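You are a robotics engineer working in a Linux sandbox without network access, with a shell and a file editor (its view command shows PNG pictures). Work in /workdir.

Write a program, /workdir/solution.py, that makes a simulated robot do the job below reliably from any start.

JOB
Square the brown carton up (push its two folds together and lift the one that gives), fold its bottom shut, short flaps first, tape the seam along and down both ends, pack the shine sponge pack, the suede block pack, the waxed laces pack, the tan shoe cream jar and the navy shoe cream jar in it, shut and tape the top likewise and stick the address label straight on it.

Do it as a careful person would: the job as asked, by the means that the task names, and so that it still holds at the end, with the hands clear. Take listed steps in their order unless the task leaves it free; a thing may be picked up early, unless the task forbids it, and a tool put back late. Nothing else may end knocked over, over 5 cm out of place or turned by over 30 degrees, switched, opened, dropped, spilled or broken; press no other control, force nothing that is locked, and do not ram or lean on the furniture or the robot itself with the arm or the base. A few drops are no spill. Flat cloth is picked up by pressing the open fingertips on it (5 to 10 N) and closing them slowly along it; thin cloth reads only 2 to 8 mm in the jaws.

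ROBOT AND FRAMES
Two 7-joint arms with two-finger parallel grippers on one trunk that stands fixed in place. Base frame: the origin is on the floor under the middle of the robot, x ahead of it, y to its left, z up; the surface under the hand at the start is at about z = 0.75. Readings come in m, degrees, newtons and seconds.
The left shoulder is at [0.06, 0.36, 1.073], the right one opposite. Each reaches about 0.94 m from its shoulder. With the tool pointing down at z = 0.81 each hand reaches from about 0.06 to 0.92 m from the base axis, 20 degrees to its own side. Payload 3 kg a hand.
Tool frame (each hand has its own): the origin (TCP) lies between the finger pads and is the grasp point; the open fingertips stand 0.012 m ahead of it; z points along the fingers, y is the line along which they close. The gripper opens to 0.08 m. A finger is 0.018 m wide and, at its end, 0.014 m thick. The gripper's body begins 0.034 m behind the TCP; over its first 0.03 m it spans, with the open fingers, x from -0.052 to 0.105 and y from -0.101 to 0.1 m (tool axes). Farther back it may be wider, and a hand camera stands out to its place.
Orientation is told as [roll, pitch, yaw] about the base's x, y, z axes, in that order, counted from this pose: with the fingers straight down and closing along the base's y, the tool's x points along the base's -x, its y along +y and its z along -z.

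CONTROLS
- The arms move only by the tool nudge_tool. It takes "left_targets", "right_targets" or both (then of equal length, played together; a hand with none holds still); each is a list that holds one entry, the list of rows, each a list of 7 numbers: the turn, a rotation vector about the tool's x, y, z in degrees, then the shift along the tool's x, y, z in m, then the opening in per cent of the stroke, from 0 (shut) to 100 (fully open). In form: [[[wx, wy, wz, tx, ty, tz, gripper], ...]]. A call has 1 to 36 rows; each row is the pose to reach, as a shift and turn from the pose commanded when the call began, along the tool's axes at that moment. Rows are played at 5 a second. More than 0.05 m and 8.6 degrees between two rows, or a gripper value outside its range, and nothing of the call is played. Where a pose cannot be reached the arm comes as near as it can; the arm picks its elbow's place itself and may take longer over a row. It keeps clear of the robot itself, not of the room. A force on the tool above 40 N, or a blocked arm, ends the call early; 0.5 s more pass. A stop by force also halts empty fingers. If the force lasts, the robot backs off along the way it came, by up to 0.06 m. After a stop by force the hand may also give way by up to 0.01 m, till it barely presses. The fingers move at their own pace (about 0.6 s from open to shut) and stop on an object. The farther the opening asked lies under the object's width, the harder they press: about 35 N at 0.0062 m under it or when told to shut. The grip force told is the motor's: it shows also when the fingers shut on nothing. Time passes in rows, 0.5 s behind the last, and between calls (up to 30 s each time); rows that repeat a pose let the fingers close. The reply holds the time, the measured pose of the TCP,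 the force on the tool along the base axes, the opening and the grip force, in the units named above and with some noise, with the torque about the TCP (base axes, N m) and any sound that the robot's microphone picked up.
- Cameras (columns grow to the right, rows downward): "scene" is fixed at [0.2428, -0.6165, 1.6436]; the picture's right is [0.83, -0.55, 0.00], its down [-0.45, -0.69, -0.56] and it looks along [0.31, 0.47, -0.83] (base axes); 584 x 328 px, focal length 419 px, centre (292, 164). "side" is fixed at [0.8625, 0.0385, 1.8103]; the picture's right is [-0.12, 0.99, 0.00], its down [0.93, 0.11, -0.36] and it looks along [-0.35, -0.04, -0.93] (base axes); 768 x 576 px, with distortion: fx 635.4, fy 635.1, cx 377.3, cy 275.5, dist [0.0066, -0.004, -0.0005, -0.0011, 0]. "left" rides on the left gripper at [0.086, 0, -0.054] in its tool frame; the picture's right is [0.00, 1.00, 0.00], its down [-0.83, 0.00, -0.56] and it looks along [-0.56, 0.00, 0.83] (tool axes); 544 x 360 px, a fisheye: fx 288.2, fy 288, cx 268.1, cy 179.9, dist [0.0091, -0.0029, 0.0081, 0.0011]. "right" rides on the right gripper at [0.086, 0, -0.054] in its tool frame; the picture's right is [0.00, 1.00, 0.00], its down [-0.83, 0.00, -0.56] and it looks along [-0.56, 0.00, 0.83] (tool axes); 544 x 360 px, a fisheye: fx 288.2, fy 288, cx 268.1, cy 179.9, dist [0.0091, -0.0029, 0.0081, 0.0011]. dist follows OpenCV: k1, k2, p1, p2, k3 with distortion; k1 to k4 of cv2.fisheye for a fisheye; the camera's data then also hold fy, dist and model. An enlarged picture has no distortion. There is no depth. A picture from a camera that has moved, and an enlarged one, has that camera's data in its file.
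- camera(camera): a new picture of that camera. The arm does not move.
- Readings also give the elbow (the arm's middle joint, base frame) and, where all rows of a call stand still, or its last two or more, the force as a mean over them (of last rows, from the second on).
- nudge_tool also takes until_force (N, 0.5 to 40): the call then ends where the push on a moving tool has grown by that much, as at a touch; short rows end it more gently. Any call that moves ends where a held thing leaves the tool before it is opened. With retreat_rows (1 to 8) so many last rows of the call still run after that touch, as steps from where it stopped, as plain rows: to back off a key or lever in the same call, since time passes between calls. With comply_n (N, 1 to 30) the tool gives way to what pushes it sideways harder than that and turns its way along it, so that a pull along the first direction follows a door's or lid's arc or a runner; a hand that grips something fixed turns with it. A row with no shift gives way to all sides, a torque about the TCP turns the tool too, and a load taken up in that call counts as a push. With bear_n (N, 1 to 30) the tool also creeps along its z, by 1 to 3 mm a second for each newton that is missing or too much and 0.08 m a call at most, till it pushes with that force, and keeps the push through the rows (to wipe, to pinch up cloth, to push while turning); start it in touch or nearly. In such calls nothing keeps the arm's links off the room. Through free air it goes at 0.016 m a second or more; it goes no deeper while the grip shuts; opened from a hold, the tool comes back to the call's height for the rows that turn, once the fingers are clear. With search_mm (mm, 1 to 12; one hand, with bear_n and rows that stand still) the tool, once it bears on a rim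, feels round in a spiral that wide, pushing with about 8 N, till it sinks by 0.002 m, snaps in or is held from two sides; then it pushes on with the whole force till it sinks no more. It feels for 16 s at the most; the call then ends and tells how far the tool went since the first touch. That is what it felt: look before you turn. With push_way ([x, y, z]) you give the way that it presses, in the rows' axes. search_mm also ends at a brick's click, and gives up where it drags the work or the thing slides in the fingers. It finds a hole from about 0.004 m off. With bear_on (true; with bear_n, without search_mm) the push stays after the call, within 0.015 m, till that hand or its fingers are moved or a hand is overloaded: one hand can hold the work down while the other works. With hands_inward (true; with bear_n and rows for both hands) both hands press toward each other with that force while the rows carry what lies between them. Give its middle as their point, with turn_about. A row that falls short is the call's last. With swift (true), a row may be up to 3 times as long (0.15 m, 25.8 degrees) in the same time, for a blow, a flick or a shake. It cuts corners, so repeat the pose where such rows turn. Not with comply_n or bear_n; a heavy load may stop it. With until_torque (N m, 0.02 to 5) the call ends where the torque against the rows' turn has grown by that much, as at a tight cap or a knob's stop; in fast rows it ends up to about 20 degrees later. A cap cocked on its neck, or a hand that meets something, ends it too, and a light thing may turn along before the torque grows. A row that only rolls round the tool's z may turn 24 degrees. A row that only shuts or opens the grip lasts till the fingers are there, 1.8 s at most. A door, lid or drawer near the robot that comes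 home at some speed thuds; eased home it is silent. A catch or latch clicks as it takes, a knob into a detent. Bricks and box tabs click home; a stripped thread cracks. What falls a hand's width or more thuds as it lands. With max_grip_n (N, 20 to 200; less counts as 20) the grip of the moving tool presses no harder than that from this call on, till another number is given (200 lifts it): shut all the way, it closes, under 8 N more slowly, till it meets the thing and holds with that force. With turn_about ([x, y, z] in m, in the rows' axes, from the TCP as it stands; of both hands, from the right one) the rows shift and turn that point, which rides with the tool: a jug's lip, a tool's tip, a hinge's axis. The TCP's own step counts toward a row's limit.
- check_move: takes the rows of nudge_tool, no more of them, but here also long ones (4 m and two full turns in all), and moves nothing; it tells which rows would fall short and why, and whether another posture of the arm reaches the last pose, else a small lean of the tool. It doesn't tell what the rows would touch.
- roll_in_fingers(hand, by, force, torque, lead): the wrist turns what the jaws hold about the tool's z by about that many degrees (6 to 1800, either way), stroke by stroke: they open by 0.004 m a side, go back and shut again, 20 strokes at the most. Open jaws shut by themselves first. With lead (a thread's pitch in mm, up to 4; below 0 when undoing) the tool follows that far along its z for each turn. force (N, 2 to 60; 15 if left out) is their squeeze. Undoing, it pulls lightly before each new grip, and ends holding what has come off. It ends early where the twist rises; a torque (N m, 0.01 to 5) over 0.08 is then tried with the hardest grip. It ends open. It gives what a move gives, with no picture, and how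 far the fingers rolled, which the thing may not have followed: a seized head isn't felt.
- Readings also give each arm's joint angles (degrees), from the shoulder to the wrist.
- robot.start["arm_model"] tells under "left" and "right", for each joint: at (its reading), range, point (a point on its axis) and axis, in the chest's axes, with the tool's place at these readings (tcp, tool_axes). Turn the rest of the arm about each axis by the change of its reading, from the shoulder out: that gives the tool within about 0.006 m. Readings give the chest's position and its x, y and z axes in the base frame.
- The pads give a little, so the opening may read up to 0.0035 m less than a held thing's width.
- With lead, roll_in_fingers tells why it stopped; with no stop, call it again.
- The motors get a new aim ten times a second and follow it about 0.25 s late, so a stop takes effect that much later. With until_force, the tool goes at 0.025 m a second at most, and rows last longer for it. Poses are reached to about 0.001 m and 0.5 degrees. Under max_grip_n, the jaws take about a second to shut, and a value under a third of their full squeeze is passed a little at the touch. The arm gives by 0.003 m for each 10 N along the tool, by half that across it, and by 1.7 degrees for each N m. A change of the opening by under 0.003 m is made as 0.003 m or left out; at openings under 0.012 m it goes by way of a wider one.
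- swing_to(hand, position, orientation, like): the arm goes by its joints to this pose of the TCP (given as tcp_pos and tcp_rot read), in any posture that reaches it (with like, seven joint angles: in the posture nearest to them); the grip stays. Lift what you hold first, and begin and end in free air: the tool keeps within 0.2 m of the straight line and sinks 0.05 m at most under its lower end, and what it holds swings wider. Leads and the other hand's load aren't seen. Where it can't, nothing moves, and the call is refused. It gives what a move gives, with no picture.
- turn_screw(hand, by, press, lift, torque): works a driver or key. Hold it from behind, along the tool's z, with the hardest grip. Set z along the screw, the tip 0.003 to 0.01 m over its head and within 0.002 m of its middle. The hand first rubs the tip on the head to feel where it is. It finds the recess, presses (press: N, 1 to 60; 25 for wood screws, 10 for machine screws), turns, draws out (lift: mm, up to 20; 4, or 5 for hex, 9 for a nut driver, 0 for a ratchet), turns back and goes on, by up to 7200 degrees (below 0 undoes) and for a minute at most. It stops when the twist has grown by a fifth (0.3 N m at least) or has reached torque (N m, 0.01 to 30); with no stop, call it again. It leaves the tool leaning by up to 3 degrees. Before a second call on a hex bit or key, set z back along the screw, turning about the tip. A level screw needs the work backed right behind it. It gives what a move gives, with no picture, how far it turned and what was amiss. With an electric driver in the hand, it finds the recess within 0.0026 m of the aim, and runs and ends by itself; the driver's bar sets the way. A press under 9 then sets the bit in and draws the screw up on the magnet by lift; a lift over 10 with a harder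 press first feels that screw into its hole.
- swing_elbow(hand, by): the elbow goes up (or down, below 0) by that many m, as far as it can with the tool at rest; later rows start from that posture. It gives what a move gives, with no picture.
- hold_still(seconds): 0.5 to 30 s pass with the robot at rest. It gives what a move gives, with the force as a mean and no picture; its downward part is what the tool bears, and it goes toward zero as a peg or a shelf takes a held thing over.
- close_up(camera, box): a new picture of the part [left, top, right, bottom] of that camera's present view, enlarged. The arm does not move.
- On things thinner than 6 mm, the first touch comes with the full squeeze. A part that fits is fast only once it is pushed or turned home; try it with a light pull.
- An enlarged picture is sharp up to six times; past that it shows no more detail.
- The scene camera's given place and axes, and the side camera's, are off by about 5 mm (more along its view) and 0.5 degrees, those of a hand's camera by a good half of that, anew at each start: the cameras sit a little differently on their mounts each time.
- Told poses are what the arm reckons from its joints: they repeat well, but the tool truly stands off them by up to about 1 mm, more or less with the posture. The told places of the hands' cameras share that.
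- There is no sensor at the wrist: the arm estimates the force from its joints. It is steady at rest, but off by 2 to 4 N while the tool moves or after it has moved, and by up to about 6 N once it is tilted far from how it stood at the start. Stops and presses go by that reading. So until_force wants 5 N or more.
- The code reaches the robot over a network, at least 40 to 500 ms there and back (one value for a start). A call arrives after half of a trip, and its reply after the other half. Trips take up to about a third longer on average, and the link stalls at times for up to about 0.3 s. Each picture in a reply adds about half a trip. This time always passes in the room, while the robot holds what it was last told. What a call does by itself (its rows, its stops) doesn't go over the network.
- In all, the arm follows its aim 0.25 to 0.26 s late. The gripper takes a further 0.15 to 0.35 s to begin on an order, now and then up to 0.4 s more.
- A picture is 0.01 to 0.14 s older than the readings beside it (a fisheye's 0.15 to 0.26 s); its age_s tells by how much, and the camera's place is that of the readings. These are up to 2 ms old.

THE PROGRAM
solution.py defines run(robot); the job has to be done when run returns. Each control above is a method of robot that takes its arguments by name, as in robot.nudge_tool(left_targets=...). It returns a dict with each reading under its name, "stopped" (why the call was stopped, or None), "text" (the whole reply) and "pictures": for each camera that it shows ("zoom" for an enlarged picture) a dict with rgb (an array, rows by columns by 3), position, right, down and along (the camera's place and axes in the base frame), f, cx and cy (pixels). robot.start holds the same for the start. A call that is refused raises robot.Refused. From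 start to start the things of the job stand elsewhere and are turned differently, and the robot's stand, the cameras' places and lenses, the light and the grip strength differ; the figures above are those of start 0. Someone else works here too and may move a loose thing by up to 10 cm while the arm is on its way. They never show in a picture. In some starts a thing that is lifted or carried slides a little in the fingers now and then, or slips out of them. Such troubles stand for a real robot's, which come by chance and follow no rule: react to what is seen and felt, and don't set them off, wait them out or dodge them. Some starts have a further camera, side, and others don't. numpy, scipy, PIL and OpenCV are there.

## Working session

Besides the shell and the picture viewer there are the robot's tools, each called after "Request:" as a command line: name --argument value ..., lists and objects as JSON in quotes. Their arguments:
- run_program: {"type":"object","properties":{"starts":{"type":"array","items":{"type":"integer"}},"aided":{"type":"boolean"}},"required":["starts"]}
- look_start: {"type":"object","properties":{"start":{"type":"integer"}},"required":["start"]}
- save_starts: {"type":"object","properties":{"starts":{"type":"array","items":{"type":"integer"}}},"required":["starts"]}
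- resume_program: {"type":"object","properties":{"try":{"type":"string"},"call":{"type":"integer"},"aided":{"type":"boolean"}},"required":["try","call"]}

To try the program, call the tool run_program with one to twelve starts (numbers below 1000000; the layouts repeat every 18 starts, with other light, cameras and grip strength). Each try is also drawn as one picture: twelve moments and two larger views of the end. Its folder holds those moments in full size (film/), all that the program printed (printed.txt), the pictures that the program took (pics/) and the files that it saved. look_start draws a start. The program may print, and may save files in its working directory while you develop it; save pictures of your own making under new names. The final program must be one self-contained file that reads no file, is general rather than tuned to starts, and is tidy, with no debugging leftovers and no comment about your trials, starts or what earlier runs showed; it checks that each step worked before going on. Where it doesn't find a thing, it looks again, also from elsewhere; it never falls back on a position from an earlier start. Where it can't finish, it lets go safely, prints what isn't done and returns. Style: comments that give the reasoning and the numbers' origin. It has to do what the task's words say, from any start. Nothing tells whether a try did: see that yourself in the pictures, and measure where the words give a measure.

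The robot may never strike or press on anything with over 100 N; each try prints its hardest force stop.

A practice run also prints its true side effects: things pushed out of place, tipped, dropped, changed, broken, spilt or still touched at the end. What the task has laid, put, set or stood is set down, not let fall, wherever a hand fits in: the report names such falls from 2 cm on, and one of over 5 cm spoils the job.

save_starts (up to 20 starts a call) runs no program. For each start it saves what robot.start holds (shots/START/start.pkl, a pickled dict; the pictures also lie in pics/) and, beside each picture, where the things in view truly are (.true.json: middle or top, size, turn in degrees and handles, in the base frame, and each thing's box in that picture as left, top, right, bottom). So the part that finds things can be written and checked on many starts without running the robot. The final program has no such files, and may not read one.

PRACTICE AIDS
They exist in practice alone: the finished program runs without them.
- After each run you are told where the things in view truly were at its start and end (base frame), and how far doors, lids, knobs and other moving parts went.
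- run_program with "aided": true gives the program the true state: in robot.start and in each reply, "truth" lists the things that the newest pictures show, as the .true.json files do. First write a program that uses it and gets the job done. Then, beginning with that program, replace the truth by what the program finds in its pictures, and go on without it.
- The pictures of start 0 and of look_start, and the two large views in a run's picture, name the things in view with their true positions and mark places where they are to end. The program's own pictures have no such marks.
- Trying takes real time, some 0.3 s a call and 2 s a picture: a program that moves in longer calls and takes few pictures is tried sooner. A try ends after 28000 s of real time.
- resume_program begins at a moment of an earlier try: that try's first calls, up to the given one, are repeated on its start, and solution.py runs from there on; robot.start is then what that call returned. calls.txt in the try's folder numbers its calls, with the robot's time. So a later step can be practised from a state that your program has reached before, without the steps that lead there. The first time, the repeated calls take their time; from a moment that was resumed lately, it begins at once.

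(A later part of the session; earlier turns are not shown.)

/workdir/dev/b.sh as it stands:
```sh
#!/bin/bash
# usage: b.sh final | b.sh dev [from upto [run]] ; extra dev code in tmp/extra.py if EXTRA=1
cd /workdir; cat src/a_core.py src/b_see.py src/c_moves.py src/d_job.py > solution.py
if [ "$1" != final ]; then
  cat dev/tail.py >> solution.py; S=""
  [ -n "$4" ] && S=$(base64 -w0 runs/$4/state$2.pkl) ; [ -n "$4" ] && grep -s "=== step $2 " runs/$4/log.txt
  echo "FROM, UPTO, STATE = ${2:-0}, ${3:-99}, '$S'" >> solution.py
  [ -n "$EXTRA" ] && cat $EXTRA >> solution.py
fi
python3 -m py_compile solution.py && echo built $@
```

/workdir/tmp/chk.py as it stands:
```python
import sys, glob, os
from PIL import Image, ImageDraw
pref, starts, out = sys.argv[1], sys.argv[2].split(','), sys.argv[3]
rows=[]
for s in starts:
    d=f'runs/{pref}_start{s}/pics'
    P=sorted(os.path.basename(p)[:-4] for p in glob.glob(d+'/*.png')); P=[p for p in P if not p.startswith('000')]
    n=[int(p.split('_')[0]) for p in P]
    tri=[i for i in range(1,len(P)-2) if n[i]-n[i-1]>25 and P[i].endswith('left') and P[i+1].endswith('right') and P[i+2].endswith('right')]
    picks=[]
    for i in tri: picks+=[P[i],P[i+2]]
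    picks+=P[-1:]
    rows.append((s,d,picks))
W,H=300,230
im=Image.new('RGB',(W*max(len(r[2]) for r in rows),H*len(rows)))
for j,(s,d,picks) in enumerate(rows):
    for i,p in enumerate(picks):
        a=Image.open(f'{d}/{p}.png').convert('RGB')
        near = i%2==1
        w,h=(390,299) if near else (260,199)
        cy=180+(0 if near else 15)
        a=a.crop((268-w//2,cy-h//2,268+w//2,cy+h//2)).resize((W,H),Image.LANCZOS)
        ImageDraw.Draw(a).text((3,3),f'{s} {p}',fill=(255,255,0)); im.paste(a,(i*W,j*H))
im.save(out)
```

Request:
resume_program --try "080_start178" --call 131

```text
start 178: the program ran to its end; ended at 485 s after 83 calls; force stops 0; side effects: none; picture: runs/083_start178/film.png
truly, at the start (base frame, m): brown carton middle [0.678, -0.051, 0.752], turned -93.0 degrees; shine sponge pack middle [0.762, 0.186, 0.777], turned -89.0 degrees; brown carton inside top [0.633, -0.048, 0.838], turned -93.0 degrees; suede block pack middle [0.749, 0.29, 0.772], turned 7.0 degrees; waxed laces pack middle [0.66, 0.135, 0.77], turned 4.0 degrees; tan shoe cream jar middle [0.629, 0.291, 0.779], turned -86.0 degrees; navy shoe cream jar middle [0.635, 0.211, 0.779], turned -86.0 degrees; address label middle [0.724, -0.565, 0.834], turned -93.0 degrees; brown carton back bottom flap middle [0.574, -0.215, 0.762], turned to 0.0 degrees (shut 90.0, open 0.0); brown carton back wall middle [0.668, -0.221, 0.762], turned to 178.0 degrees (shut 90.0, open 0.0); order board middle [0.702, 0.221, 0.754], turned -86.0 degrees; brown carton left bottom flap middle [0.59, -0.011, 0.759], turned to 0.0 degrees (shut 90.0, open 0.0); brown carton front bottom flap middle [0.584, -0.046, 0.752], turned to 0.0 degrees (shut 90.0, open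 0.0); brown carton back top flap middle [0.762, -0.226, 0.762], turned to 0.0 degrees (shut 90.0, open 0.0); brown carton left wall middle [0.68, -0.016, 0.759], turned to 2.0 degrees (shut 90.0, open 0.0); brown carton front top flap middle [0.771, -0.056, 0.752], turned to 0.0 degrees (shut 90.0, open 0.0)
truly, at the end (base frame, m): brown carton middle [0.608, -0.11, 0.886], turned -40.0 degrees; shine sponge pack middle [0.762, 0.186, 0.777], turned -89.0 degrees; brown carton inside top [0.664, -0.044, 0.931], turned -40.0 degrees; suede block pack middle [0.749, 0.29, 0.772], turned 7.0 degrees; waxed laces pack middle [0.66, 0.135, 0.77], turned 4.0 degrees; tan shoe cream jar middle [0.629, 0.291, 0.779], turned -86.0 degrees; navy shoe cream jar middle [0.635, 0.211, 0.779], turned -86.0 degrees; address label middle [0.724, -0.565, 0.834], turned -93.0 degrees; brown carton front bottom flap middle [0.636, -0.077, 0.937], turned to 90.2 degrees (shut 90.0, open 0.0); label feeder middle [0.75, -0.566, 0.796], turned -93.0 degrees; brown carton right bottom flap middle [0.726, -0.095, 0.933], turned to 90.0 degrees (shut 90.0, open 0.0); brown carton right wall middle [0.759, -0.123, 0.886], turned to 88.8 degrees (shut 90.0, open 0.0); red tape gun middle [0.809, -0.384, 0.788], turned -2.0 degrees
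truly, parts that move: brown carton back bottom flap turns from 90 (shut) to 0 (open) degrees: 0 at the start, -3 to 90.3 on the way, 90.2 at the end; brown carton back wall turns from 90 (shut) to 0 (open) degrees: 178 at the start, 45 to 178 on the way, 91.2 at the end; brown carton left bottom flap turns from 90 (shut) to 0 (open) degrees: 0 at the start, -0.6 to 148.6 on the way, 90 at the end; brown carton front bottom flap turns from 90 (shut) to 0 (open) degrees: 0 at the start, 0 to 90.3 on the way, 90.2 at the end; brown carton back top flap turns from 90 (shut) to 0 (open) degrees: 0 at the start, -0.1 to 1.3 on the way, 1.2 at the end; brown carton left wall turns from 90 (shut) to 0 (open) degrees: 2 at the start, 2 to 135 on the way, 88.8 at the end; brown carton front top flap turns from 90 (shut) to 0 (open) degrees: 0 at the start, 0 to 2.1 on the way, 1 at the end; brown carton left top flap turns from 90 (shut) to 0 (open) degrees: 0 at the start, -0.3 to 0.3 on the way, -0.2 at the end
```

```bash
cd /workdir; cut -c1-190 runs/083_start178/log.txt | sed -n 8,62p; grep -E "SEE|FAULT|===" runs/083_start178/log.txt | tail -8 | cut -c1-200; cat runs/083_start178/printed.txt
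```

```text
[138] hold_ step:1907 t=311.9   | l [0.551,0.099,1.28] [0,-2,-52] F [1,0,1] T [0.1,0.1,0.0] w 0.0801 q [-50,32,103,87,-31,97,-2] | r [0.551,-0.189,1.28] [0,-2,52] F [-2,2,-1] T [-0.1,-0.1,0.
=== step 5 tape its bottom begins after call 138 t=311.9 22:08:09
[139] swing see_gun:1647 t=314.4   | l [0.55,0.42,1.131] [0,0,0] F [0,0,-1] T [0.1,-0.1,0.0] w 0.0801 q [-100,48,113,119,-43,85,27]
[140] swing see_gun:1648 t=316.4   | r [0.654,-0.424,0.983] [0,4,0] F [0,0,-1] T [0.0,0.0,0.1] w 0.036 q [-69,42,74,108,-43,70,21]
[141] pic right see_gun:1648 
[141] SEE find see_gun:1648 tape gun (0.711,-0.396) -2.8 q=0.76 cpu=0.2
[141] SEE fit see_gun:1649 address label (0.724,-0.566) -2.6 q=0.65 cpu=0.1
[142] swing take_gun:1190 t=321.8   | r [0.763,-0.398,0.989] [0,27,177] F [-2,0,-2] T [-0.1,-0.1,0.1] w 0.036 q [-68,70,86,104,-90,61,-136]
[143] nudge take_gun:1191 t=323.5   | r [0.763,-0.398,0.858] [0,27,177] F [-1,2,-1] T [-0.2,0.1,-0.0] w 0.036 q [-64,77,74,104,-102,52,-131]
[144] pic right confirm:825 
[144] SEE confirm take_gun:1192 tape gun (0.713,-0.397) -2.6 q=0.62 cpu=0.0
[145] nudge take_gun:1194 t=327.6   | r [0.765,-0.399,0.789] [0,27,177] F [1,1,-1] T [-0.1,0.1,0.0] w 0.036 q [-61,82,68,99,-107,48,-129]
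[146] nudge take_gun:1195 t=329.6   | r [0.765,-0.4,0.789] [0,27,178] F [3,0,0] T [-0.2,0.5,-0.1] w 0.0219 q [-62,82,69,99,-107,48,-130]
[147] pic right take_gun:1197 
[148] nudge take_gun:1199 t=331.7   | r [0.765,-0.399,0.828] [0,27,178] F [-1,0,-4] T [-0.2,-0.2,0.0] w 0.0219 q [-63,79,72,102,-104,50,-131]
[149] pic right gun_slip:1175 
[149] SEE slip take_gun:1201 [-4.60000e-03  2.14779e+01] cpu=0.1
[150] nudge lay_gun:1182 t=333.2   | r [0.766,-0.399,0.828] [0,27,178] F [-1,0,-3] T [-0.1,-0.1,0.0] w 0.0216 q [-63,79,72,102,-104,50,-131]
[151] nudge lay_gun:1183 t=334.8 STOP stopped in row 4 (right hand): the force on the tool changed by as much as was asked; the commanded   | r [0.765,-0.4,0.819] [0,27,178] F [0,1,-4] T [-0
[152] nudge lay_gun:1184 t=337.4   | r [0.765,-0.398,0.988] [0,27,178] F [0,2,-2] T [-0.2,-0.1,-0.1] w 0.0357 q [-67,70,86,104,-89,60,-137]
[152] FAULT take_gun:1203 the tape gun has slipped in the jaws 
[153] nudge let_go:1489 t=339.3   | l [0.55,0.42,1.13] [0,0,0] F [0,1,-1] T [-0.1,0.0,0.1] w 0.0801 q [-100,48,113,119,-43,85,27] | r [0.765,-0.398,0.988] [0,27,178] F [0,1,-1] T [-0.2,-0.1,
[154] nudge let_go:1491 t=340.7   | r [0.742,-0.397,1.049] [0,27,178] F [1,1,-1] T [-0.2,0.1,0.0] w 0.0558 q [-72,66,92,107,-84,64,-138]
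[155] swing tape_seam:1669 t=344.6   | r [0.552,-0.189,1.28] [0,-2,52] F [2,0,-2] T [0.1,0.1,0.1] w 0.0558 q [-70,34,113,94,-30,97,-9]
[156] swing tape_seam:1669 t=346.9   | l [0.551,0.098,1.28] [0,-2,-52] F [1,0,0] T [0.1,0.2,-0.1] w 0.0801 q [-49,32,102,86,-31,98,-2]
[157] pic left tape_seam:1669 
[158] pic right tape_seam:1669 
[158] SEE find tape_seam:1669 carton/D (0.664,-0.046) 49.0 89.1 46.8 87.9 90.3 91.0 q=0.69 cpu=0.6
[159] swing tape_seam:1669 t=351.4   | r [0.782,-0.206,1.068] [0,-14,114] F [-1,0,-3] T [0.0,-0.0,0.1] w 0.0558 q [-20,53,55,57,-27,87,-91]
[160] pic right tape_seam:1669 
[161] swing see_gun:1647 t=354.3   | l [0.55,0.42,1.13] [0,0,0] F [1,1,0] T [0.1,0.1,0.0] w 0.0801 q [-100,48,113,120,-43,85,27]
[162] swing see_gun:1648 t=357.9   | r [0.653,-0.396,0.983] [0,4,0] F [1,1,0] T [-0.0,0.1,0.1] w 0.0558 q [-67,42,75,109,-43,70,24]
[163] pic right see_gun:1648 
[163] SEE find see_gun:1648 tape gun (0.708,-0.398) -2.4 q=0.76 cpu=0.3
[163] SEE fit see_gun:1649 address label (0.724,-0.565) -2.4 q=0.65 cpu=0.1
[164] swing take_gun:1190 t=363.5   | r [0.76,-0.399,0.988] [0,27,177] F [0,0,-2] T [0.1,0.0,0.2] w 0.0558 q [-68,70,86,105,-90,60,-137]
[165] nudge take_gun:1191 t=365.2   | r [0.76,-0.399,0.858] [0,27,177] F [0,1,0] T [0.0,0.1,0.1] w 0.0357 q [-65,77,74,104,-102,52,-132]
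[166] pic right confirm:825 
[166] SEE confirm take_gun:1192 tape gun (0.710,-0.398) -2.4 q=0.63 cpu=0.0
[167] nudge take_gun:1194 t=369.3   | r [0.761,-0.4,0.788] [0,27,177] F [0,1,0] T [-0.1,0.1,0.2] w 0.0357 q [-62,82,69,100,-108,48,-130]
[168] nudge take_gun:1195 t=371.3   | r [0.761,-0.4,0.789] [0,27,178] F [-1,0,0] T [-0.1,0.4,0.3] w 0.0219 q [-62,82,69,100,-108,48,-130]
[169] pic right take_gun:1197 
[170] nudge take_gun:1199 t=373.4   | r [0.762,-0.4,0.828] [0,27,178] F [0,2,-5] T [-0.3,0.4,0.0] w 0.0219 q [-64,79,72,102,-104,51,-131]
[171] pic right gun_slip:1175 
[171] SEE slip take_gun:1201 [-0.     0.142] cpu=0.1
[172] nudge take_gun:1199 t=376.1   | r [0.762,-0.401,1.08] [0,27,178] F [1,1,-8] T [-0.1,0.2,0.0] w 0.0219 q [-69,66,94,101,-82,67,-141]
[173] pic right gun_slip:1175 
[173] SEE slip take_gun:1201 [0.     0.4855] cpu=0.1
[174] nudge tape:1282 t=382.0   | r [0.849,-0.204,1.141] [21,-62,31] F [-2,2,-5] T [-0.0,-0.1,0.1] w 0.0219 q [-47,77,89,85,-48,31,-22]
[175] pic right gun_slip:1175 
[175] SEE slip tape:1283 [0.    0.471] cpu=0.1
[176] swing run_tape:1233 t=385.0   | l [0.589,0.019,1.118] [0,-25,-41] F [1,0,0] T [0.1,0.2,0.2] w 0.0801 q [-50,39,94,115,-51,50,23]
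[177] nudge run_tape:1234 t=386.4   | l [0.611,-0.0,1.029] [0,-25,-41] F [1,0,0] T [0.2,0.2,0.2] w 0.0801 q [-37,42,78,114,-58,42,28]
[178] pic left confirm:825 
[178] SEE confirm run_tape:1235 carton/D (0.665,-0.047) 48.7 89.1 46.8 87.9 90.3 91.0 q=0.54 cpu=0.1
[166] SEE confirm take_gun:1192 tape gun (0.710,-0.398) -2.4 q=0.63 cpu=0.0
[171] SEE slip take_gun:1201 [-0.     0.142] cpu=0.1
[173] SEE slip take_gun:1201 [0.     0.4855] cpu=0.1
[175] SEE slip tape:1283 [0.    0.471] cpu=0.1
[178] SEE confirm run_tape:1235 carton/D (0.665,-0.047) 48.7 89.1 46.8 87.9 90.3 91.0 q=0.54 cpu=0.1
[210] SEE find tape_seam:1669 carton/D (0.666,-0.045) 49.5 89.8 87.0 88.0 90.3 90.9 q=0.70 cpu=0.6
[212] SEE tape tape_seam:1669 True cpu=0.2
=== end after call 214 cpu 4 22:11:10
```

```bash
cd /workdir; dev/b.sh final; python3 dev/dry2.py all 2>&1 | tail -8; python3 -m pyflakes solution.py 2>&1 | head; awk 'length > 120' solution.py | head; python3 tmp/chk.py 080 170,171,172,173,174,175 tmp/a.png; python3 tmp/chk.py 080 176,177,179,180,184 tmp/b.png
```

```text
built final
Stopped, as bad operand type for abs(): 'tuple'. Not done: tape its bottom, turn it over, pack the goods, fold its top shut, tape its top, stick the label on.
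Stopped, as bad operand type for abs(): 'tuple'. Not done: tape its bottom, turn it over, pack the goods, fold its top shut, tape its top, stick the label on.
Stopped, as bad operand type for abs(): 'tuple'. Not done: tape its bottom, turn it over, pack the goods, fold its top shut, tape its top, stick the label on.
Stopped, as bad operand type for abs(): 'tuple'. Not done: tape its bottom, turn it over, pack the goods, fold its top shut, tape its top, stick the label on.
Stopped, as bad operand type for abs(): 'tuple'. Not done: tape its bottom, turn it over, pack the goods, fold its top shut, tape its top, stick the label on.
Stopped, as bad operand type for abs(): 'tuple'. Not done: tape its bottom, turn it over, pack the goods, fold its top shut, tape its top, stick the label on.
Stopped, as bad operand type for abs(): 'tuple'. Not done: tape its bottom, turn it over, pack the goods, fold its top shut, tape its top, stick the label on.
Stopped, as bad operand type for abs(): 'tuple'. Not done: tape its bottom, turn it over, pack the goods, fold its top shut, tape its top, stick the label on.
python3.13: No module named pyflakes
```

View /workdir/tmp/a.png

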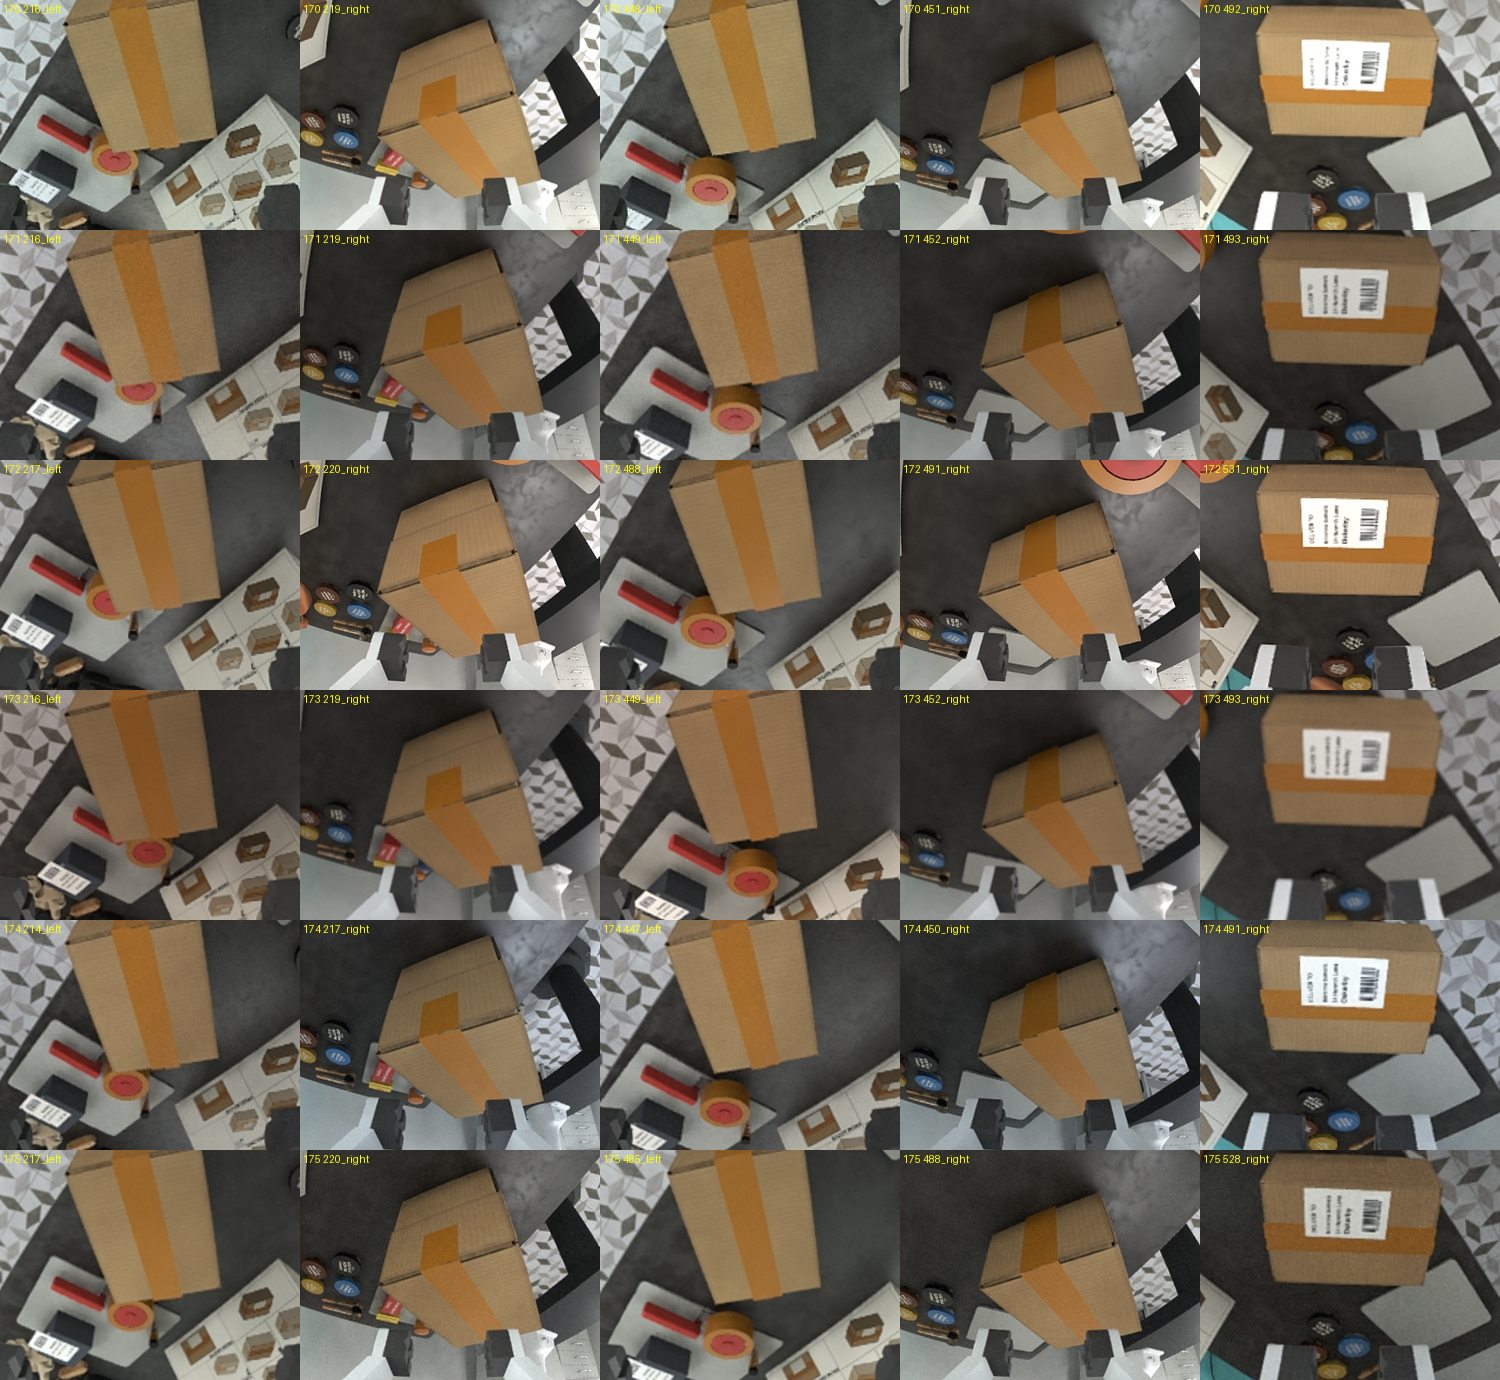

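View /workdir/tmp/b.png

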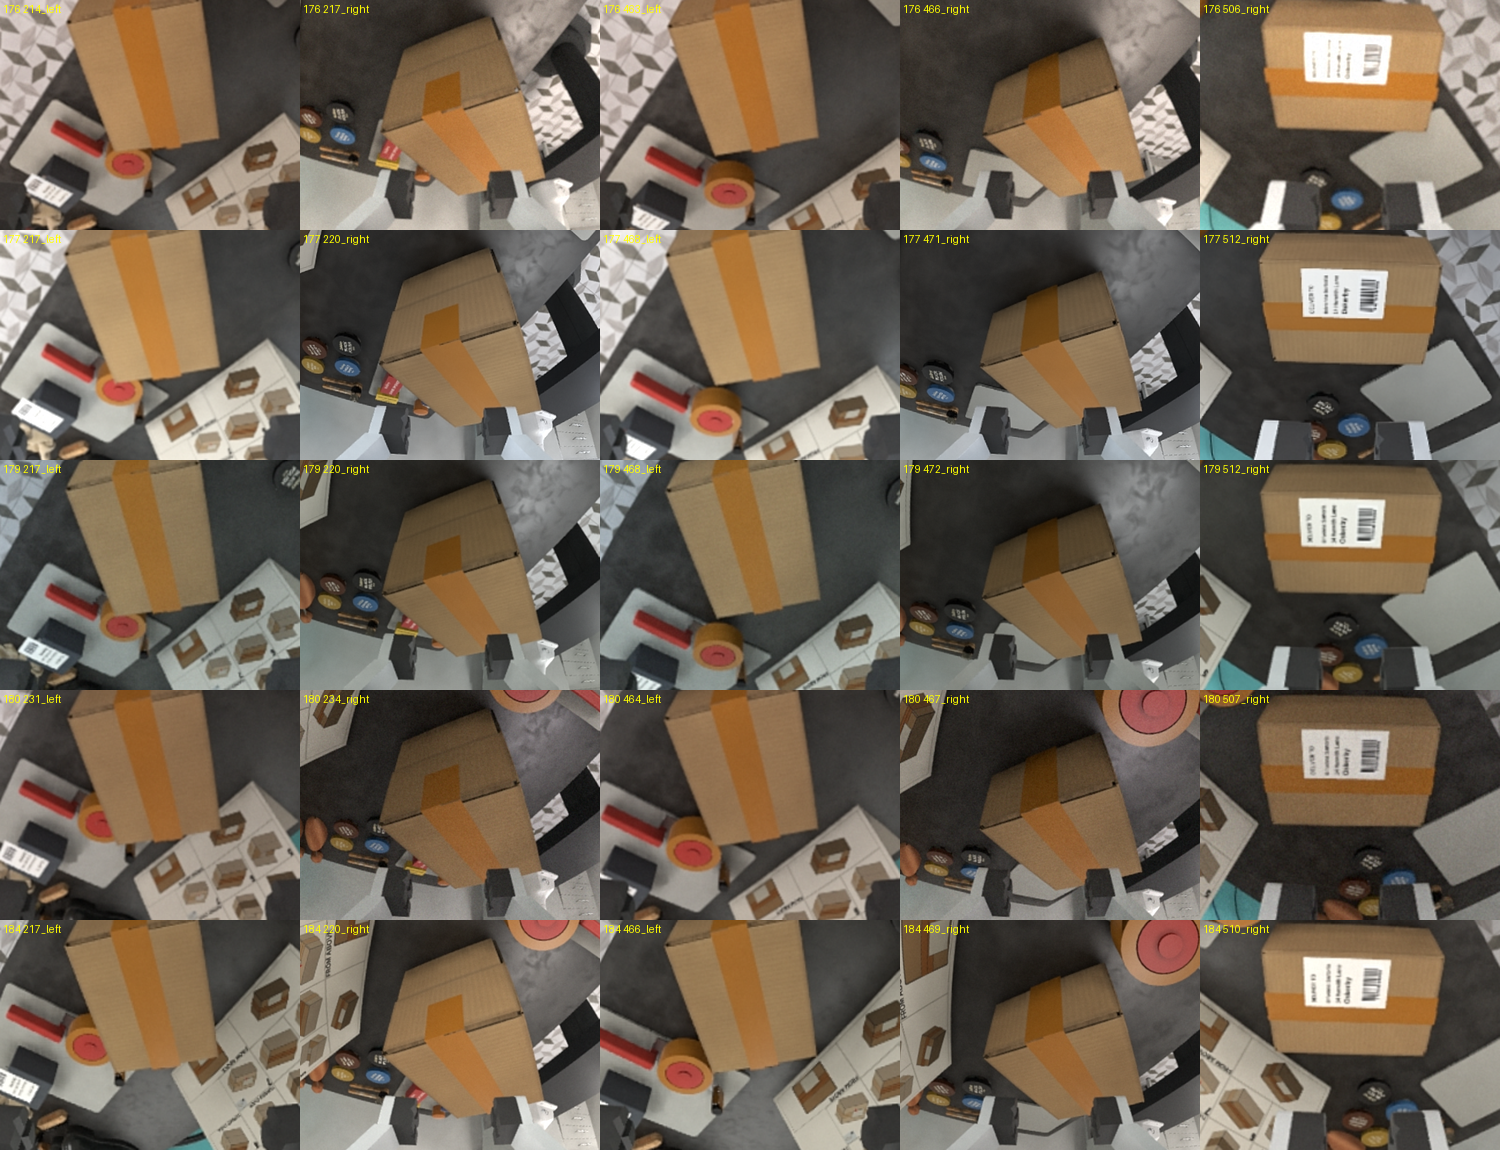

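```bash
cd /workdir; grep -n "gun_slip" dev/dry2.py; sed -i 's/gun_slip *= *lambda \(.*\): *(0, *0)/gun_slip = lambda \1: np.zeros(2)/' dev/dry2.py; grep -n "gun_slip" dev/dry2.py; python3 dev/dry2.py all 2>&1 | tail -20
```

```text
37:    ns['Eyes'].view = view; ns['fit'] = fit; ns['Eyes'].confirm = lambda self, seen, *h, **k: seen; ns['Finder'] = lambda *a: F(); ns['tape_shows'] = lambda b, v, ends: bool(ends); ns['gun_slip'] = lambda *a: (0, float(os.environ.get('TIP', 0)))
37:    ns['Eyes'].view = view; ns['fit'] = fit; ns['Eyes'].confirm = lambda self, seen, *h, **k: seen; ns['Finder'] = lambda *a: F(); ns['tape_shows'] = lambda b, v, ends: bool(ends); ns['gun_slip'] = lambda *a: (0, float(os.environ.get('TIP', 0)))
16 t=303 n=130 y=-0.045 look>slide_flat: r swing sinks -0.149; look>slide_flat: l swing sinks -0.148 
17 t=304 n=130 y=-0.045 look>slide_flat: r swing sinks -0.101; look>slide_flat: l swing sinks -0.155 
Stopped, as bad operand type for abs(): 'tuple'. Not done: tape its bottom, turn it over, pack the goods, fold its top shut, tape its top, stick the label on.
Stopped, as bad operand type for abs(): 'tuple'. Not done: tape its bottom, turn it over, pack the goods, fold its top shut, tape its top, stick the label on.
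Stopped, as bad operand type for abs(): 'tuple'. Not done: tape its bottom, turn it over, pack the goods, fold its top shut, tape its top, stick the label on.
Stopped, as bad operand type for abs(): 'tuple'. Not done: tape its bottom, turn it over, pack the goods, fold its top shut, tape its top, stick the label on.
Stopped, as bad operand type for abs(): 'tuple'. Not done: tape its bottom, turn it over, pack the goods, fold its top shut, tape its top, stick the label on.
Stopped, as bad operand type for abs(): 'tuple'. Not done: tape its bottom, turn it over, pack the goods, fold its top shut, tape its top, stick the label on.
Stopped, as bad operand type for abs(): 'tuple'. Not done: tape its bottom, turn it over, pack the goods, fold its top shut, tape its top, stick the label on.
Stopped, as bad operand type for abs(): 'tuple'. Not done: tape its bottom, turn it over, pack the goods, fold its top shut, tape its top, stick the label on.
Stopped, as bad operand type for abs(): 'tuple'. Not done: tape its bottom, turn it over, pack the goods, fold its top shut, tape its top, stick the label on.
Stopped, as bad operand type for abs(): 'tuple'. Not done: tape its bottom, turn it over, pack the goods, fold its top shut, tape its top, stick the label on.
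Stopped, as bad operand type for abs(): 'tuple'. Not done: tape its bottom, turn it over, pack the goods, fold its top shut, tape its top, stick the label on.
Stopped, as bad operand type for abs(): 'tuple'. Not done: tape its bottom, turn it over, pack the goods, fold its top shut, tape its top, stick the label on.
Stopped, as bad operand type for abs(): 'tuple'. Not done: tape its bottom, turn it over, pack the goods, fold its top shut, tape its top, stick the label on.
Stopped, as bad operand type for abs(): 'tuple'. Not done: tape its bottom, turn it over, pack the goods, fold its top shut, tape its top, stick the label on.
Stopped, as bad operand type for abs(): 'tuple'. Not done: tape its bottom, turn it over, pack the goods, fold its top shut, tape its top, stick the label on.
Stopped, as bad operand type for abs(): 'tuple'. Not done: tape its bottom, turn it over, pack the goods, fold its top shut, tape its top, stick the label on.
Stopped, as bad operand type for abs(): 'tuple'. Not done: tape its bottom, turn it over, pack the goods, fold its top shut, tape its top, stick the label on.
Stopped, as bad operand type for abs(): 'tuple'. Not done: tape its bottom, turn it over, pack the goods, fold its top shut, tape its top, stick the label on.
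```

```bash
cd /workdir; sed -i "s/lambda \*a: (0, float(os.environ.get('TIP', 0)))/lambda *a: np.array([0, float(os.environ.get('TIP', 0))])/" dev/dry2.py; python3 dev/dry2.py all 2>&1 | cut -c1-200 | tail -20; cp solution.py tmp/solution_084.py; rm -rf tmp/src_084; cp -r src tmp/src_084
```

```text
 0 t=929 n=398 y=-0.040 look>slide_flat: r swing sinks -0.141; look>slide_flat: l swing sinks -0.143; tape: r limit j2 1; turn_over: r hits gun 0.003; carry_open: l limit j7 2 
 1 t=930 n=399 y=-0.045 look>slide_flat: r swing sinks -0.103; look>slide_flat: l swing sinks -0.132; tape: r limit j2 0.500; carry_open: l limit j7 2 
 2 t=926 n=398 y=0.017 look>slide_flat: r swing sinks -0.125; look>slide_flat: l swing sinks -0.124; tape: r limit j2 2 
 3 t=926 n=397 y=-0.045 look>slide_flat: r swing sinks -0.108; look>slide_flat: l swing sinks -0.163; tape: r limit j2 2; carry_open: l limit j7 2 
 4 t=930 n=398 y=-0.045 look>slide_flat: r swing sinks -0.140; look>slide_flat: l swing sinks -0.133; tape: r limit j2 1; turn_over: r hits gun 0.003; carry_open: l limit j7 2 
 5 t=924 n=396 y=0.026 look>slide_flat: r swing sinks -0.128; look>slide_flat: l swing sinks -0.155; tape: r limit j2 0.698; turn_over: r hits gun 0.001; take_label: r limit j5 2 
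 6 t=924 n=397 y=-0.038 look>slide_flat: r swing sinks -0.114; look>slide_flat: l swing sinks -0.144; tape: r limit j2 2; carry_open: l limit j7 2 
 7 t=928 n=398 y=-0.045 look>slide_flat: r swing sinks -0.100; look>slide_flat: l swing sinks -0.112; tape: r limit j2 2; carry_open: l limit j7 2 
 8 t=930 n=398 y=-0.045 look>slide_flat: r swing sinks -0.094; look>slide_flat: l swing sinks -0.160; tape: r limit j2 2; carry_open: l limit j7 2 
 9 t=926 n=397 y=-0.032 look>slide_flat: r swing sinks -0.106; look>slide_flat: l swing sinks -0.124; tape: r limit j2 2; carry_open: l limit j7 3 
10 t=928 n=398 y=-0.045 look>slide_flat: r swing sinks -0.111; look>slide_flat: l swing sinks -0.146; tape: r limit j2 1; turn_over: r hits gun 0.003; carry_open: l limit j7 2 
11 t=926 n=397 y=0.017 look>slide_flat: r swing sinks -0.098; look>slide_flat: l swing sinks -0.117; tape: r limit j2 2 
12 t=927 n=397 y=-0.045 look>slide_flat: r swing sinks -0.111; look>slide_flat: l swing sinks -0.150; tape: r limit j2 0.500; tape: r limit j5 0.561 
13 t=929 n=398 y=-0.045 look>slide_flat: r swing sinks -0.134; look>slide_flat: l swing sinks -0.154; tape: r limit j2 1; carry_open: l limit j7 2 
14 t=926 n=397 y=-0.045 look>slide_flat: r swing sinks -0.122; look>slide_flat: l swing sinks -0.153; tape: r limit j2 0.500; tape: r limit j5 0.689 
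15 t=929 n=398 y=-0.045 look>slide_flat: r swing sinks -0.151; look>slide_flat: l swing sinks -0.155; tape: r limit j2 2; carry_open: l limit j7 2 
16 t=924 n=397 y=-0.045 look>slide_flat: r swing sinks -0.149; look>slide_flat: l swing sinks -0.148; tape: r limit j2 0.500; tape: r limit j5 0.500 
17 t=927 n=398 y=-0.045 look>slide_flat: r swing sinks -0.101; look>slide_flat: l swing sinks -0.155; tape: r limit j2 2; carry_open: l limit j7 2 
```

Request:
run_program --starts '[181,182,183,185,186,187,188,189,190,191,192,193]'

```text
start 181: the program ran to its end; ended at 964 s after 445 calls; force stops 0; side effects: none; picture: runs/084_start181/film.png
truly, at the start (base frame, m): brown carton middle [0.641, -0.054, 0.752], turned -88.0 degrees; shine sponge pack middle [0.649, 0.208, 0.777], turned -94.0 degrees; brown carton inside top [0.597, -0.055, 0.838], turned -88.0 degrees; suede block pack middle [0.645, 0.313, 0.772], turned 2.0 degrees; waxed laces pack middle [0.543, 0.167, 0.77], turned -1.0 degrees; tan shoe cream jar middle [0.526, 0.325, 0.779], turned -91.0 degrees; navy shoe cream jar middle [0.524, 0.245, 0.779], turned -91.0 degrees; address label middle [0.597, -0.584, 0.834], turned -90.0 degrees; brown carton back bottom flap middle [0.553, -0.227, 0.762], turned to 0.0 degrees (shut 90.0, open 0.0); brown carton back wall middle [0.647, -0.224, 0.762], turned to 178.0 degrees (shut 90.0, open 0.0); order board middle [0.592, 0.249, 0.754], turned -91.0 degrees; brown carton front bottom flap middle [0.547, -0.057, 0.752], turned to 0.0 degrees (shut 90.0, open 0.0); brown carton back top flap middle [0.74, -0.221, 0.762], turned to 0.0 degrees (shut 90.0, open 0.0); black polish dauber middle [0.812, 0.33, 0.764], turned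 10.0 degrees; brown carton left bottom flap middle [0.55, -0.022, 0.759], turned to 0.0 degrees (shut 90.0, open 0.0); white-bristled dauber middle [0.813, 0.39, 0.764], turned 5.0 degrees
truly, at the end (base frame, m): brown carton middle [0.637, 0.024, 0.802], turned -40.0 degrees; shine sponge pack middle [0.604, -0.02, 0.771], turned 50.0 degrees; brown carton inside top [0.582, -0.043, 0.758], turned -40.0 degrees; suede block pack middle [0.604, -0.02, 0.802], turned 50.0 degrees; waxed laces pack middle [0.604, -0.019, 0.826], turned -130.0 degrees; tan shoe cream jar middle [0.553, -0.079, 0.773], turned -155.0 degrees; navy shoe cream jar middle [0.553, -0.078, 0.813], turned -153.0 degrees; address label middle [0.558, -0.077, 0.855], turned -130.0 degrees; red tape gun middle [0.675, -0.4, 0.788], turned -1.0 degrees; label feeder middle [0.623, -0.584, 0.796], turned -90.0 degrees; tape gun board middle [0.673, -0.513, 0.754], turned -90.0 degrees; order board middle [0.592, 0.249, 0.754], turned -91.0 degrees; brown carton right top flap middle [0.643, -0.095, 0.849], turned to 90.5 degrees (shut 90.0, open 0.0); brown carton back top flap middle [0.556, -0.078, 0.853], turned to 90.2 degrees (shut 90.0, open 0.0); white-bristled dauber middle [0.813, 0.39, 0.764], turned 5.0 degrees
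truly, parts that move: brown carton back bottom flap turns from 90 (shut) to 0 (open) degrees: 0 at the start, -3.2 to 90.3 on the way, 90 at the end; brown carton back wall turns from 90 (shut) to 0 (open) degrees: 178 at the start, 45 to 178 on the way, 91.2 at the end; brown carton front bottom flap turns from 90 (shut) to 0 (open) degrees: 0 at the start, 0 to 90.3 on the way, 90 at the end; brown carton back top flap turns from 90 (shut) to 0 (open) degrees: 0 at the start, -84.2 to 90.3 on the way, 90.2 at the end; brown carton left bottom flap turns from 90 (shut) to 0 (open) degrees: 0 at the start, -0.9 to 150.3 on the way, 89.7 at the end; brown carton left wall turns from 90 (shut) to 0 (open) degrees: 2 at the start, 2 to 135 on the way, 88.8 at the end; brown carton left top flap turns from 90 (shut) to 0 (open) degrees: 0 at the start, -0.7 to 147.8 on the way, 90 at the end; brown carton front top flap turns from 90 (shut) to 0 (open) degrees: 0 at the start, 0 to 90.3 on the way, 90.2 at the end

start 182: the program ran to its end; ended at 1098 s after 460 calls; force stops 0; side effects: none; picture: runs/084_start182/film.png
truly, at the start (base frame, m): brown carton middle [0.626, 0.102, 0.752], turned -90.0 degrees; shine sponge pack middle [0.706, 0.332, 0.777], turned -92.0 degrees; brown carton inside top [0.582, 0.102, 0.838], turned -90.0 degrees; suede block pack middle [0.699, 0.437, 0.772], turned 4.0 degrees; waxed laces pack middle [0.601, 0.287, 0.77], turned 1.0 degrees; tan shoe cream jar middle [0.579, 0.445, 0.779], turned -89.0 degrees; navy shoe cream jar middle [0.58, 0.365, 0.779], turned -89.0 degrees; address label middle [0.66, -0.406, 0.834], turned -91.0 degrees; brown carton back bottom flap middle [0.533, -0.068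, 0.762], turned to 0.0 degrees (shut 90.0, open 0.0); brown carton right bottom flap middle [0.537, -0.103, 0.755], turned to -0.0 degrees (shut 90.0, open 0.0); brown carton front bottom flap middle [0.532, 0.102, 0.752], turned to 0.0 degrees (shut 90.0, open 0.0); brown carton left bottom flap middle [0.536, 0.137, 0.759], turned to 0.0 degrees (shut 90.0, open 0.0); brown carton back wall middle [0.627, -0.068, 0.762], turned to 178.0 degrees (shut 90.0, open 0.0); brown carton left wall middle [0.626, 0.137, 0.759], turned to 2.0 degrees (shut 90.0, open 0.0); brown carton back top flap middle [0.72, -0.068, 0.762], turned to 0.0 degrees (shut 90.0, open 0.0)
truly, at the end (base frame, m): brown carton middle [0.664, 0.089, 0.802], turned -40.0 degrees; shine sponge pack middle [0.628, 0.046, 0.771], turned 50.0 degrees; brown carton inside top [0.608, 0.022, 0.758], turned -40.0 degrees; suede block pack middle [0.628, 0.045, 0.802], turned 50.0 degrees; waxed laces pack middle [0.629, 0.046, 0.826], turned -129.0 degrees; tan shoe cream jar middle [0.577, -0.015, 0.773], turned -152.0 degrees; navy shoe cream jar middle [0.577, -0.015, 0.813], turned -151.0 degrees; address label middle [0.589, -0.014, 0.855], turned -130.0 degrees; label feeder middle [0.686, -0.406, 0.796], turned -91.0 degrees; order board middle [0.648, 0.371, 0.754], turned -89.0 degrees; tape gun board middle [0.737, -0.336, 0.754], turned -91.0 degrees; beige rag middle [0.692, -0.619, 0.767], its own corners [[0.703, -0.625, 0.753], [0.775, -0.666, 0.753], [0.625, -0.721, 0.757], [0.62, -0.579, 0.753]], 38% lying open; brown carton left top flap middle [0.548, 0.072, 0.849], turned to 90.0 degrees (shut 90.0, open 0.0)
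truly, parts that move: brown carton back bottom flap turns from 90 (shut) to 0 (open) degrees: 0 at the start, -3.3 to 90.3 on the way, 90 at the end; brown carton right bottom flap turns from 90 (shut) to 0 (open) degrees: -0 at the start, -0.3 to 147.5 on the way, 89.8 at the end; brown carton front bottom flap turns from 90 (shut) to 0 (open) degrees: 0 at the start, 0 to 90.3 on the way, 90 at the end; brown carton left bottom flap turns from 90 (shut) to 0 (open) degrees: 0 at the start, -0.3 to 149.5 on the way, 89.7 at the end; brown carton back wall turns from 90 (shut) to 0 (open) degrees: 178 at the start, 45 to 178 on the way, 90.4 at the end; brown carton left wall turns from 90 (shut) to 0 (open) degrees: 2 at the start, 2 to 135 on the way, 89.6 at the end; brown carton back top flap turns from 90 (shut) to 0 (open) degrees: 0 at the start, -85.1 to 90.3 on the way, 90.2 at the end; brown carton left top flap turns from 90 (shut) to 0 (open) degrees: 0 at the start, -0.9 to 149.2 on the way, 90 at the end

start 183: the program ran to its end; ended at 947 s after 445 calls; force stops 0; side effects: none; picture: runs/084_start183/film.png
truly, at the start (base frame, m): brown carton middle [0.628, 0.055, 0.752], turned -90.0 degrees; shine sponge pack middle [0.662, 0.28, 0.777], turned -93.0 degrees; brown carton inside top [0.583, 0.055, 0.838], turned -90.0 degrees; suede block pack middle [0.657, 0.385, 0.772], turned 3.0 degrees; waxed laces pack middle [0.557, 0.237, 0.77], turned 0.0 degrees; tan shoe cream jar middle [0.537, 0.395, 0.779], turned -90.0 degrees; navy shoe cream jar middle [0.537, 0.315, 0.779], turned -90.0 degrees; address label middle [0.59, -0.477, 0.834], turned -90.0 degrees; order board middle [0.605, 0.32, 0.754],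 turned -90.0 degrees; brown carton back bottom flap middle [0.534, -0.115, 0.762], turned to 0.0 degrees (shut 90.0, open 0.0); brown carton front bottom flap middle [0.534, 0.055, 0.752], turned to 0.0 degrees (shut 90.0, open 0.0); brown carton right bottom flap middle [0.538, -0.15, 0.755], turned to -0.0 degrees (shut 90.0, open 0.0); brown carton left bottom flap middle [0.538, 0.09, 0.759], turned to 0.0 degrees (shut 90.0, open 0.0); brown carton back wall middle [0.628, -0.115, 0.762], turned to 178.0 degrees (shut 90.0, open 0.0); brown carton left wall middle [0.628, 0.09, 0.759], turned to 2.0 degrees (shut 90.0, open 0.0); canvas white lid middle [0.8, 0.31, 0.764], turned -105.0 degrees
truly, at the end (base frame, m): brown carton middle [0.633, 0.028, 0.802], turned -40.0 degrees; shine sponge pack middle [0.6, -0.017, 0.771], turned 50.0 degrees; brown carton inside top [0.578, -0.039, 0.758], turned -40.0 degrees; suede block pack middle [0.6, -0.016, 0.802], turned 50.0 degrees; waxed laces pack middle [0.599, -0.016, 0.826], turned -130.0 degrees; tan shoe cream jar middle [0.547, -0.078, 0.773], turned -153.0 degrees; navy shoe cream jar middle [0.549, -0.078, 0.813], turned -153.0 degrees; address label middle [0.559, -0.077, 0.855], turned -130.0 degrees; label feeder middle [0.616, -0.477, 0.796], turned -90.0 degrees; order board middle [0.605, 0.32, 0.754], turned -90.0 degrees; tape gun board middle [0.665, -0.405, 0.754], turned -90.0 degrees; red tape gun middle [0.666, -0.292, 0.788], turned 0.0 degrees; black polish dauber middle [0.812, 0.43, 0.764], turned 10.0 degrees; brown carton right top flap middle [0.639, -0.091, 0.849], turned to 90.0 degrees (shut 90.0, open 0.0); brown carton back top flap middle [0.552, -0.074, 0.853], turned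 to 90.2 degrees (shut 90.0, open 0.0); white-bristled dauber middle [0.813, 0.49, 0.764], turned 5.0 degrees
truly, parts that move: brown carton back bottom flap turns from 90 (shut) to 0 (open) degrees: 0 at the start, -3.4 to 90.3 on the way, 90 at the end; brown carton front bottom flap turns from 90 (shut) to 0 (open) degrees: 0 at the start, 0 to 90.3 on the way, 90 at the end; brown carton right bottom flap turns from 90 (shut) to 0 (open) degrees: -0 at the start, -0.3 to 149 on the way, 89.7 at the end; brown carton left bottom flap turns from 90 (shut) to 0 (open) degrees: 0 at the start, -0.2 to 149.4 on the way, 89.7 at the end; brown carton back wall turns from 90 (shut) to 0 (open) degrees: 178 at the start, 45 to 178 on the way, 91.2 at the end; brown carton left wall turns from 90 (shut) to 0 (open) degrees: 2 at the start, 2 to 135 on the way, 88.8 at the end; brown carton back top flap turns from 90 (shut) to 0 (open) degrees: 0 at the start, -84.9 to 90.3 on the way, 90.2 at the end; brown carton left top flap turns from 90 (shut) to 0 (open) degrees: 0 at the start, -0.6 to 149.8 on the way, 90 at the end

start 185: the program ran to its end; ended at 931 s after 445 calls; force stops 0; side effects: none; picture: runs/084_start185/film.png
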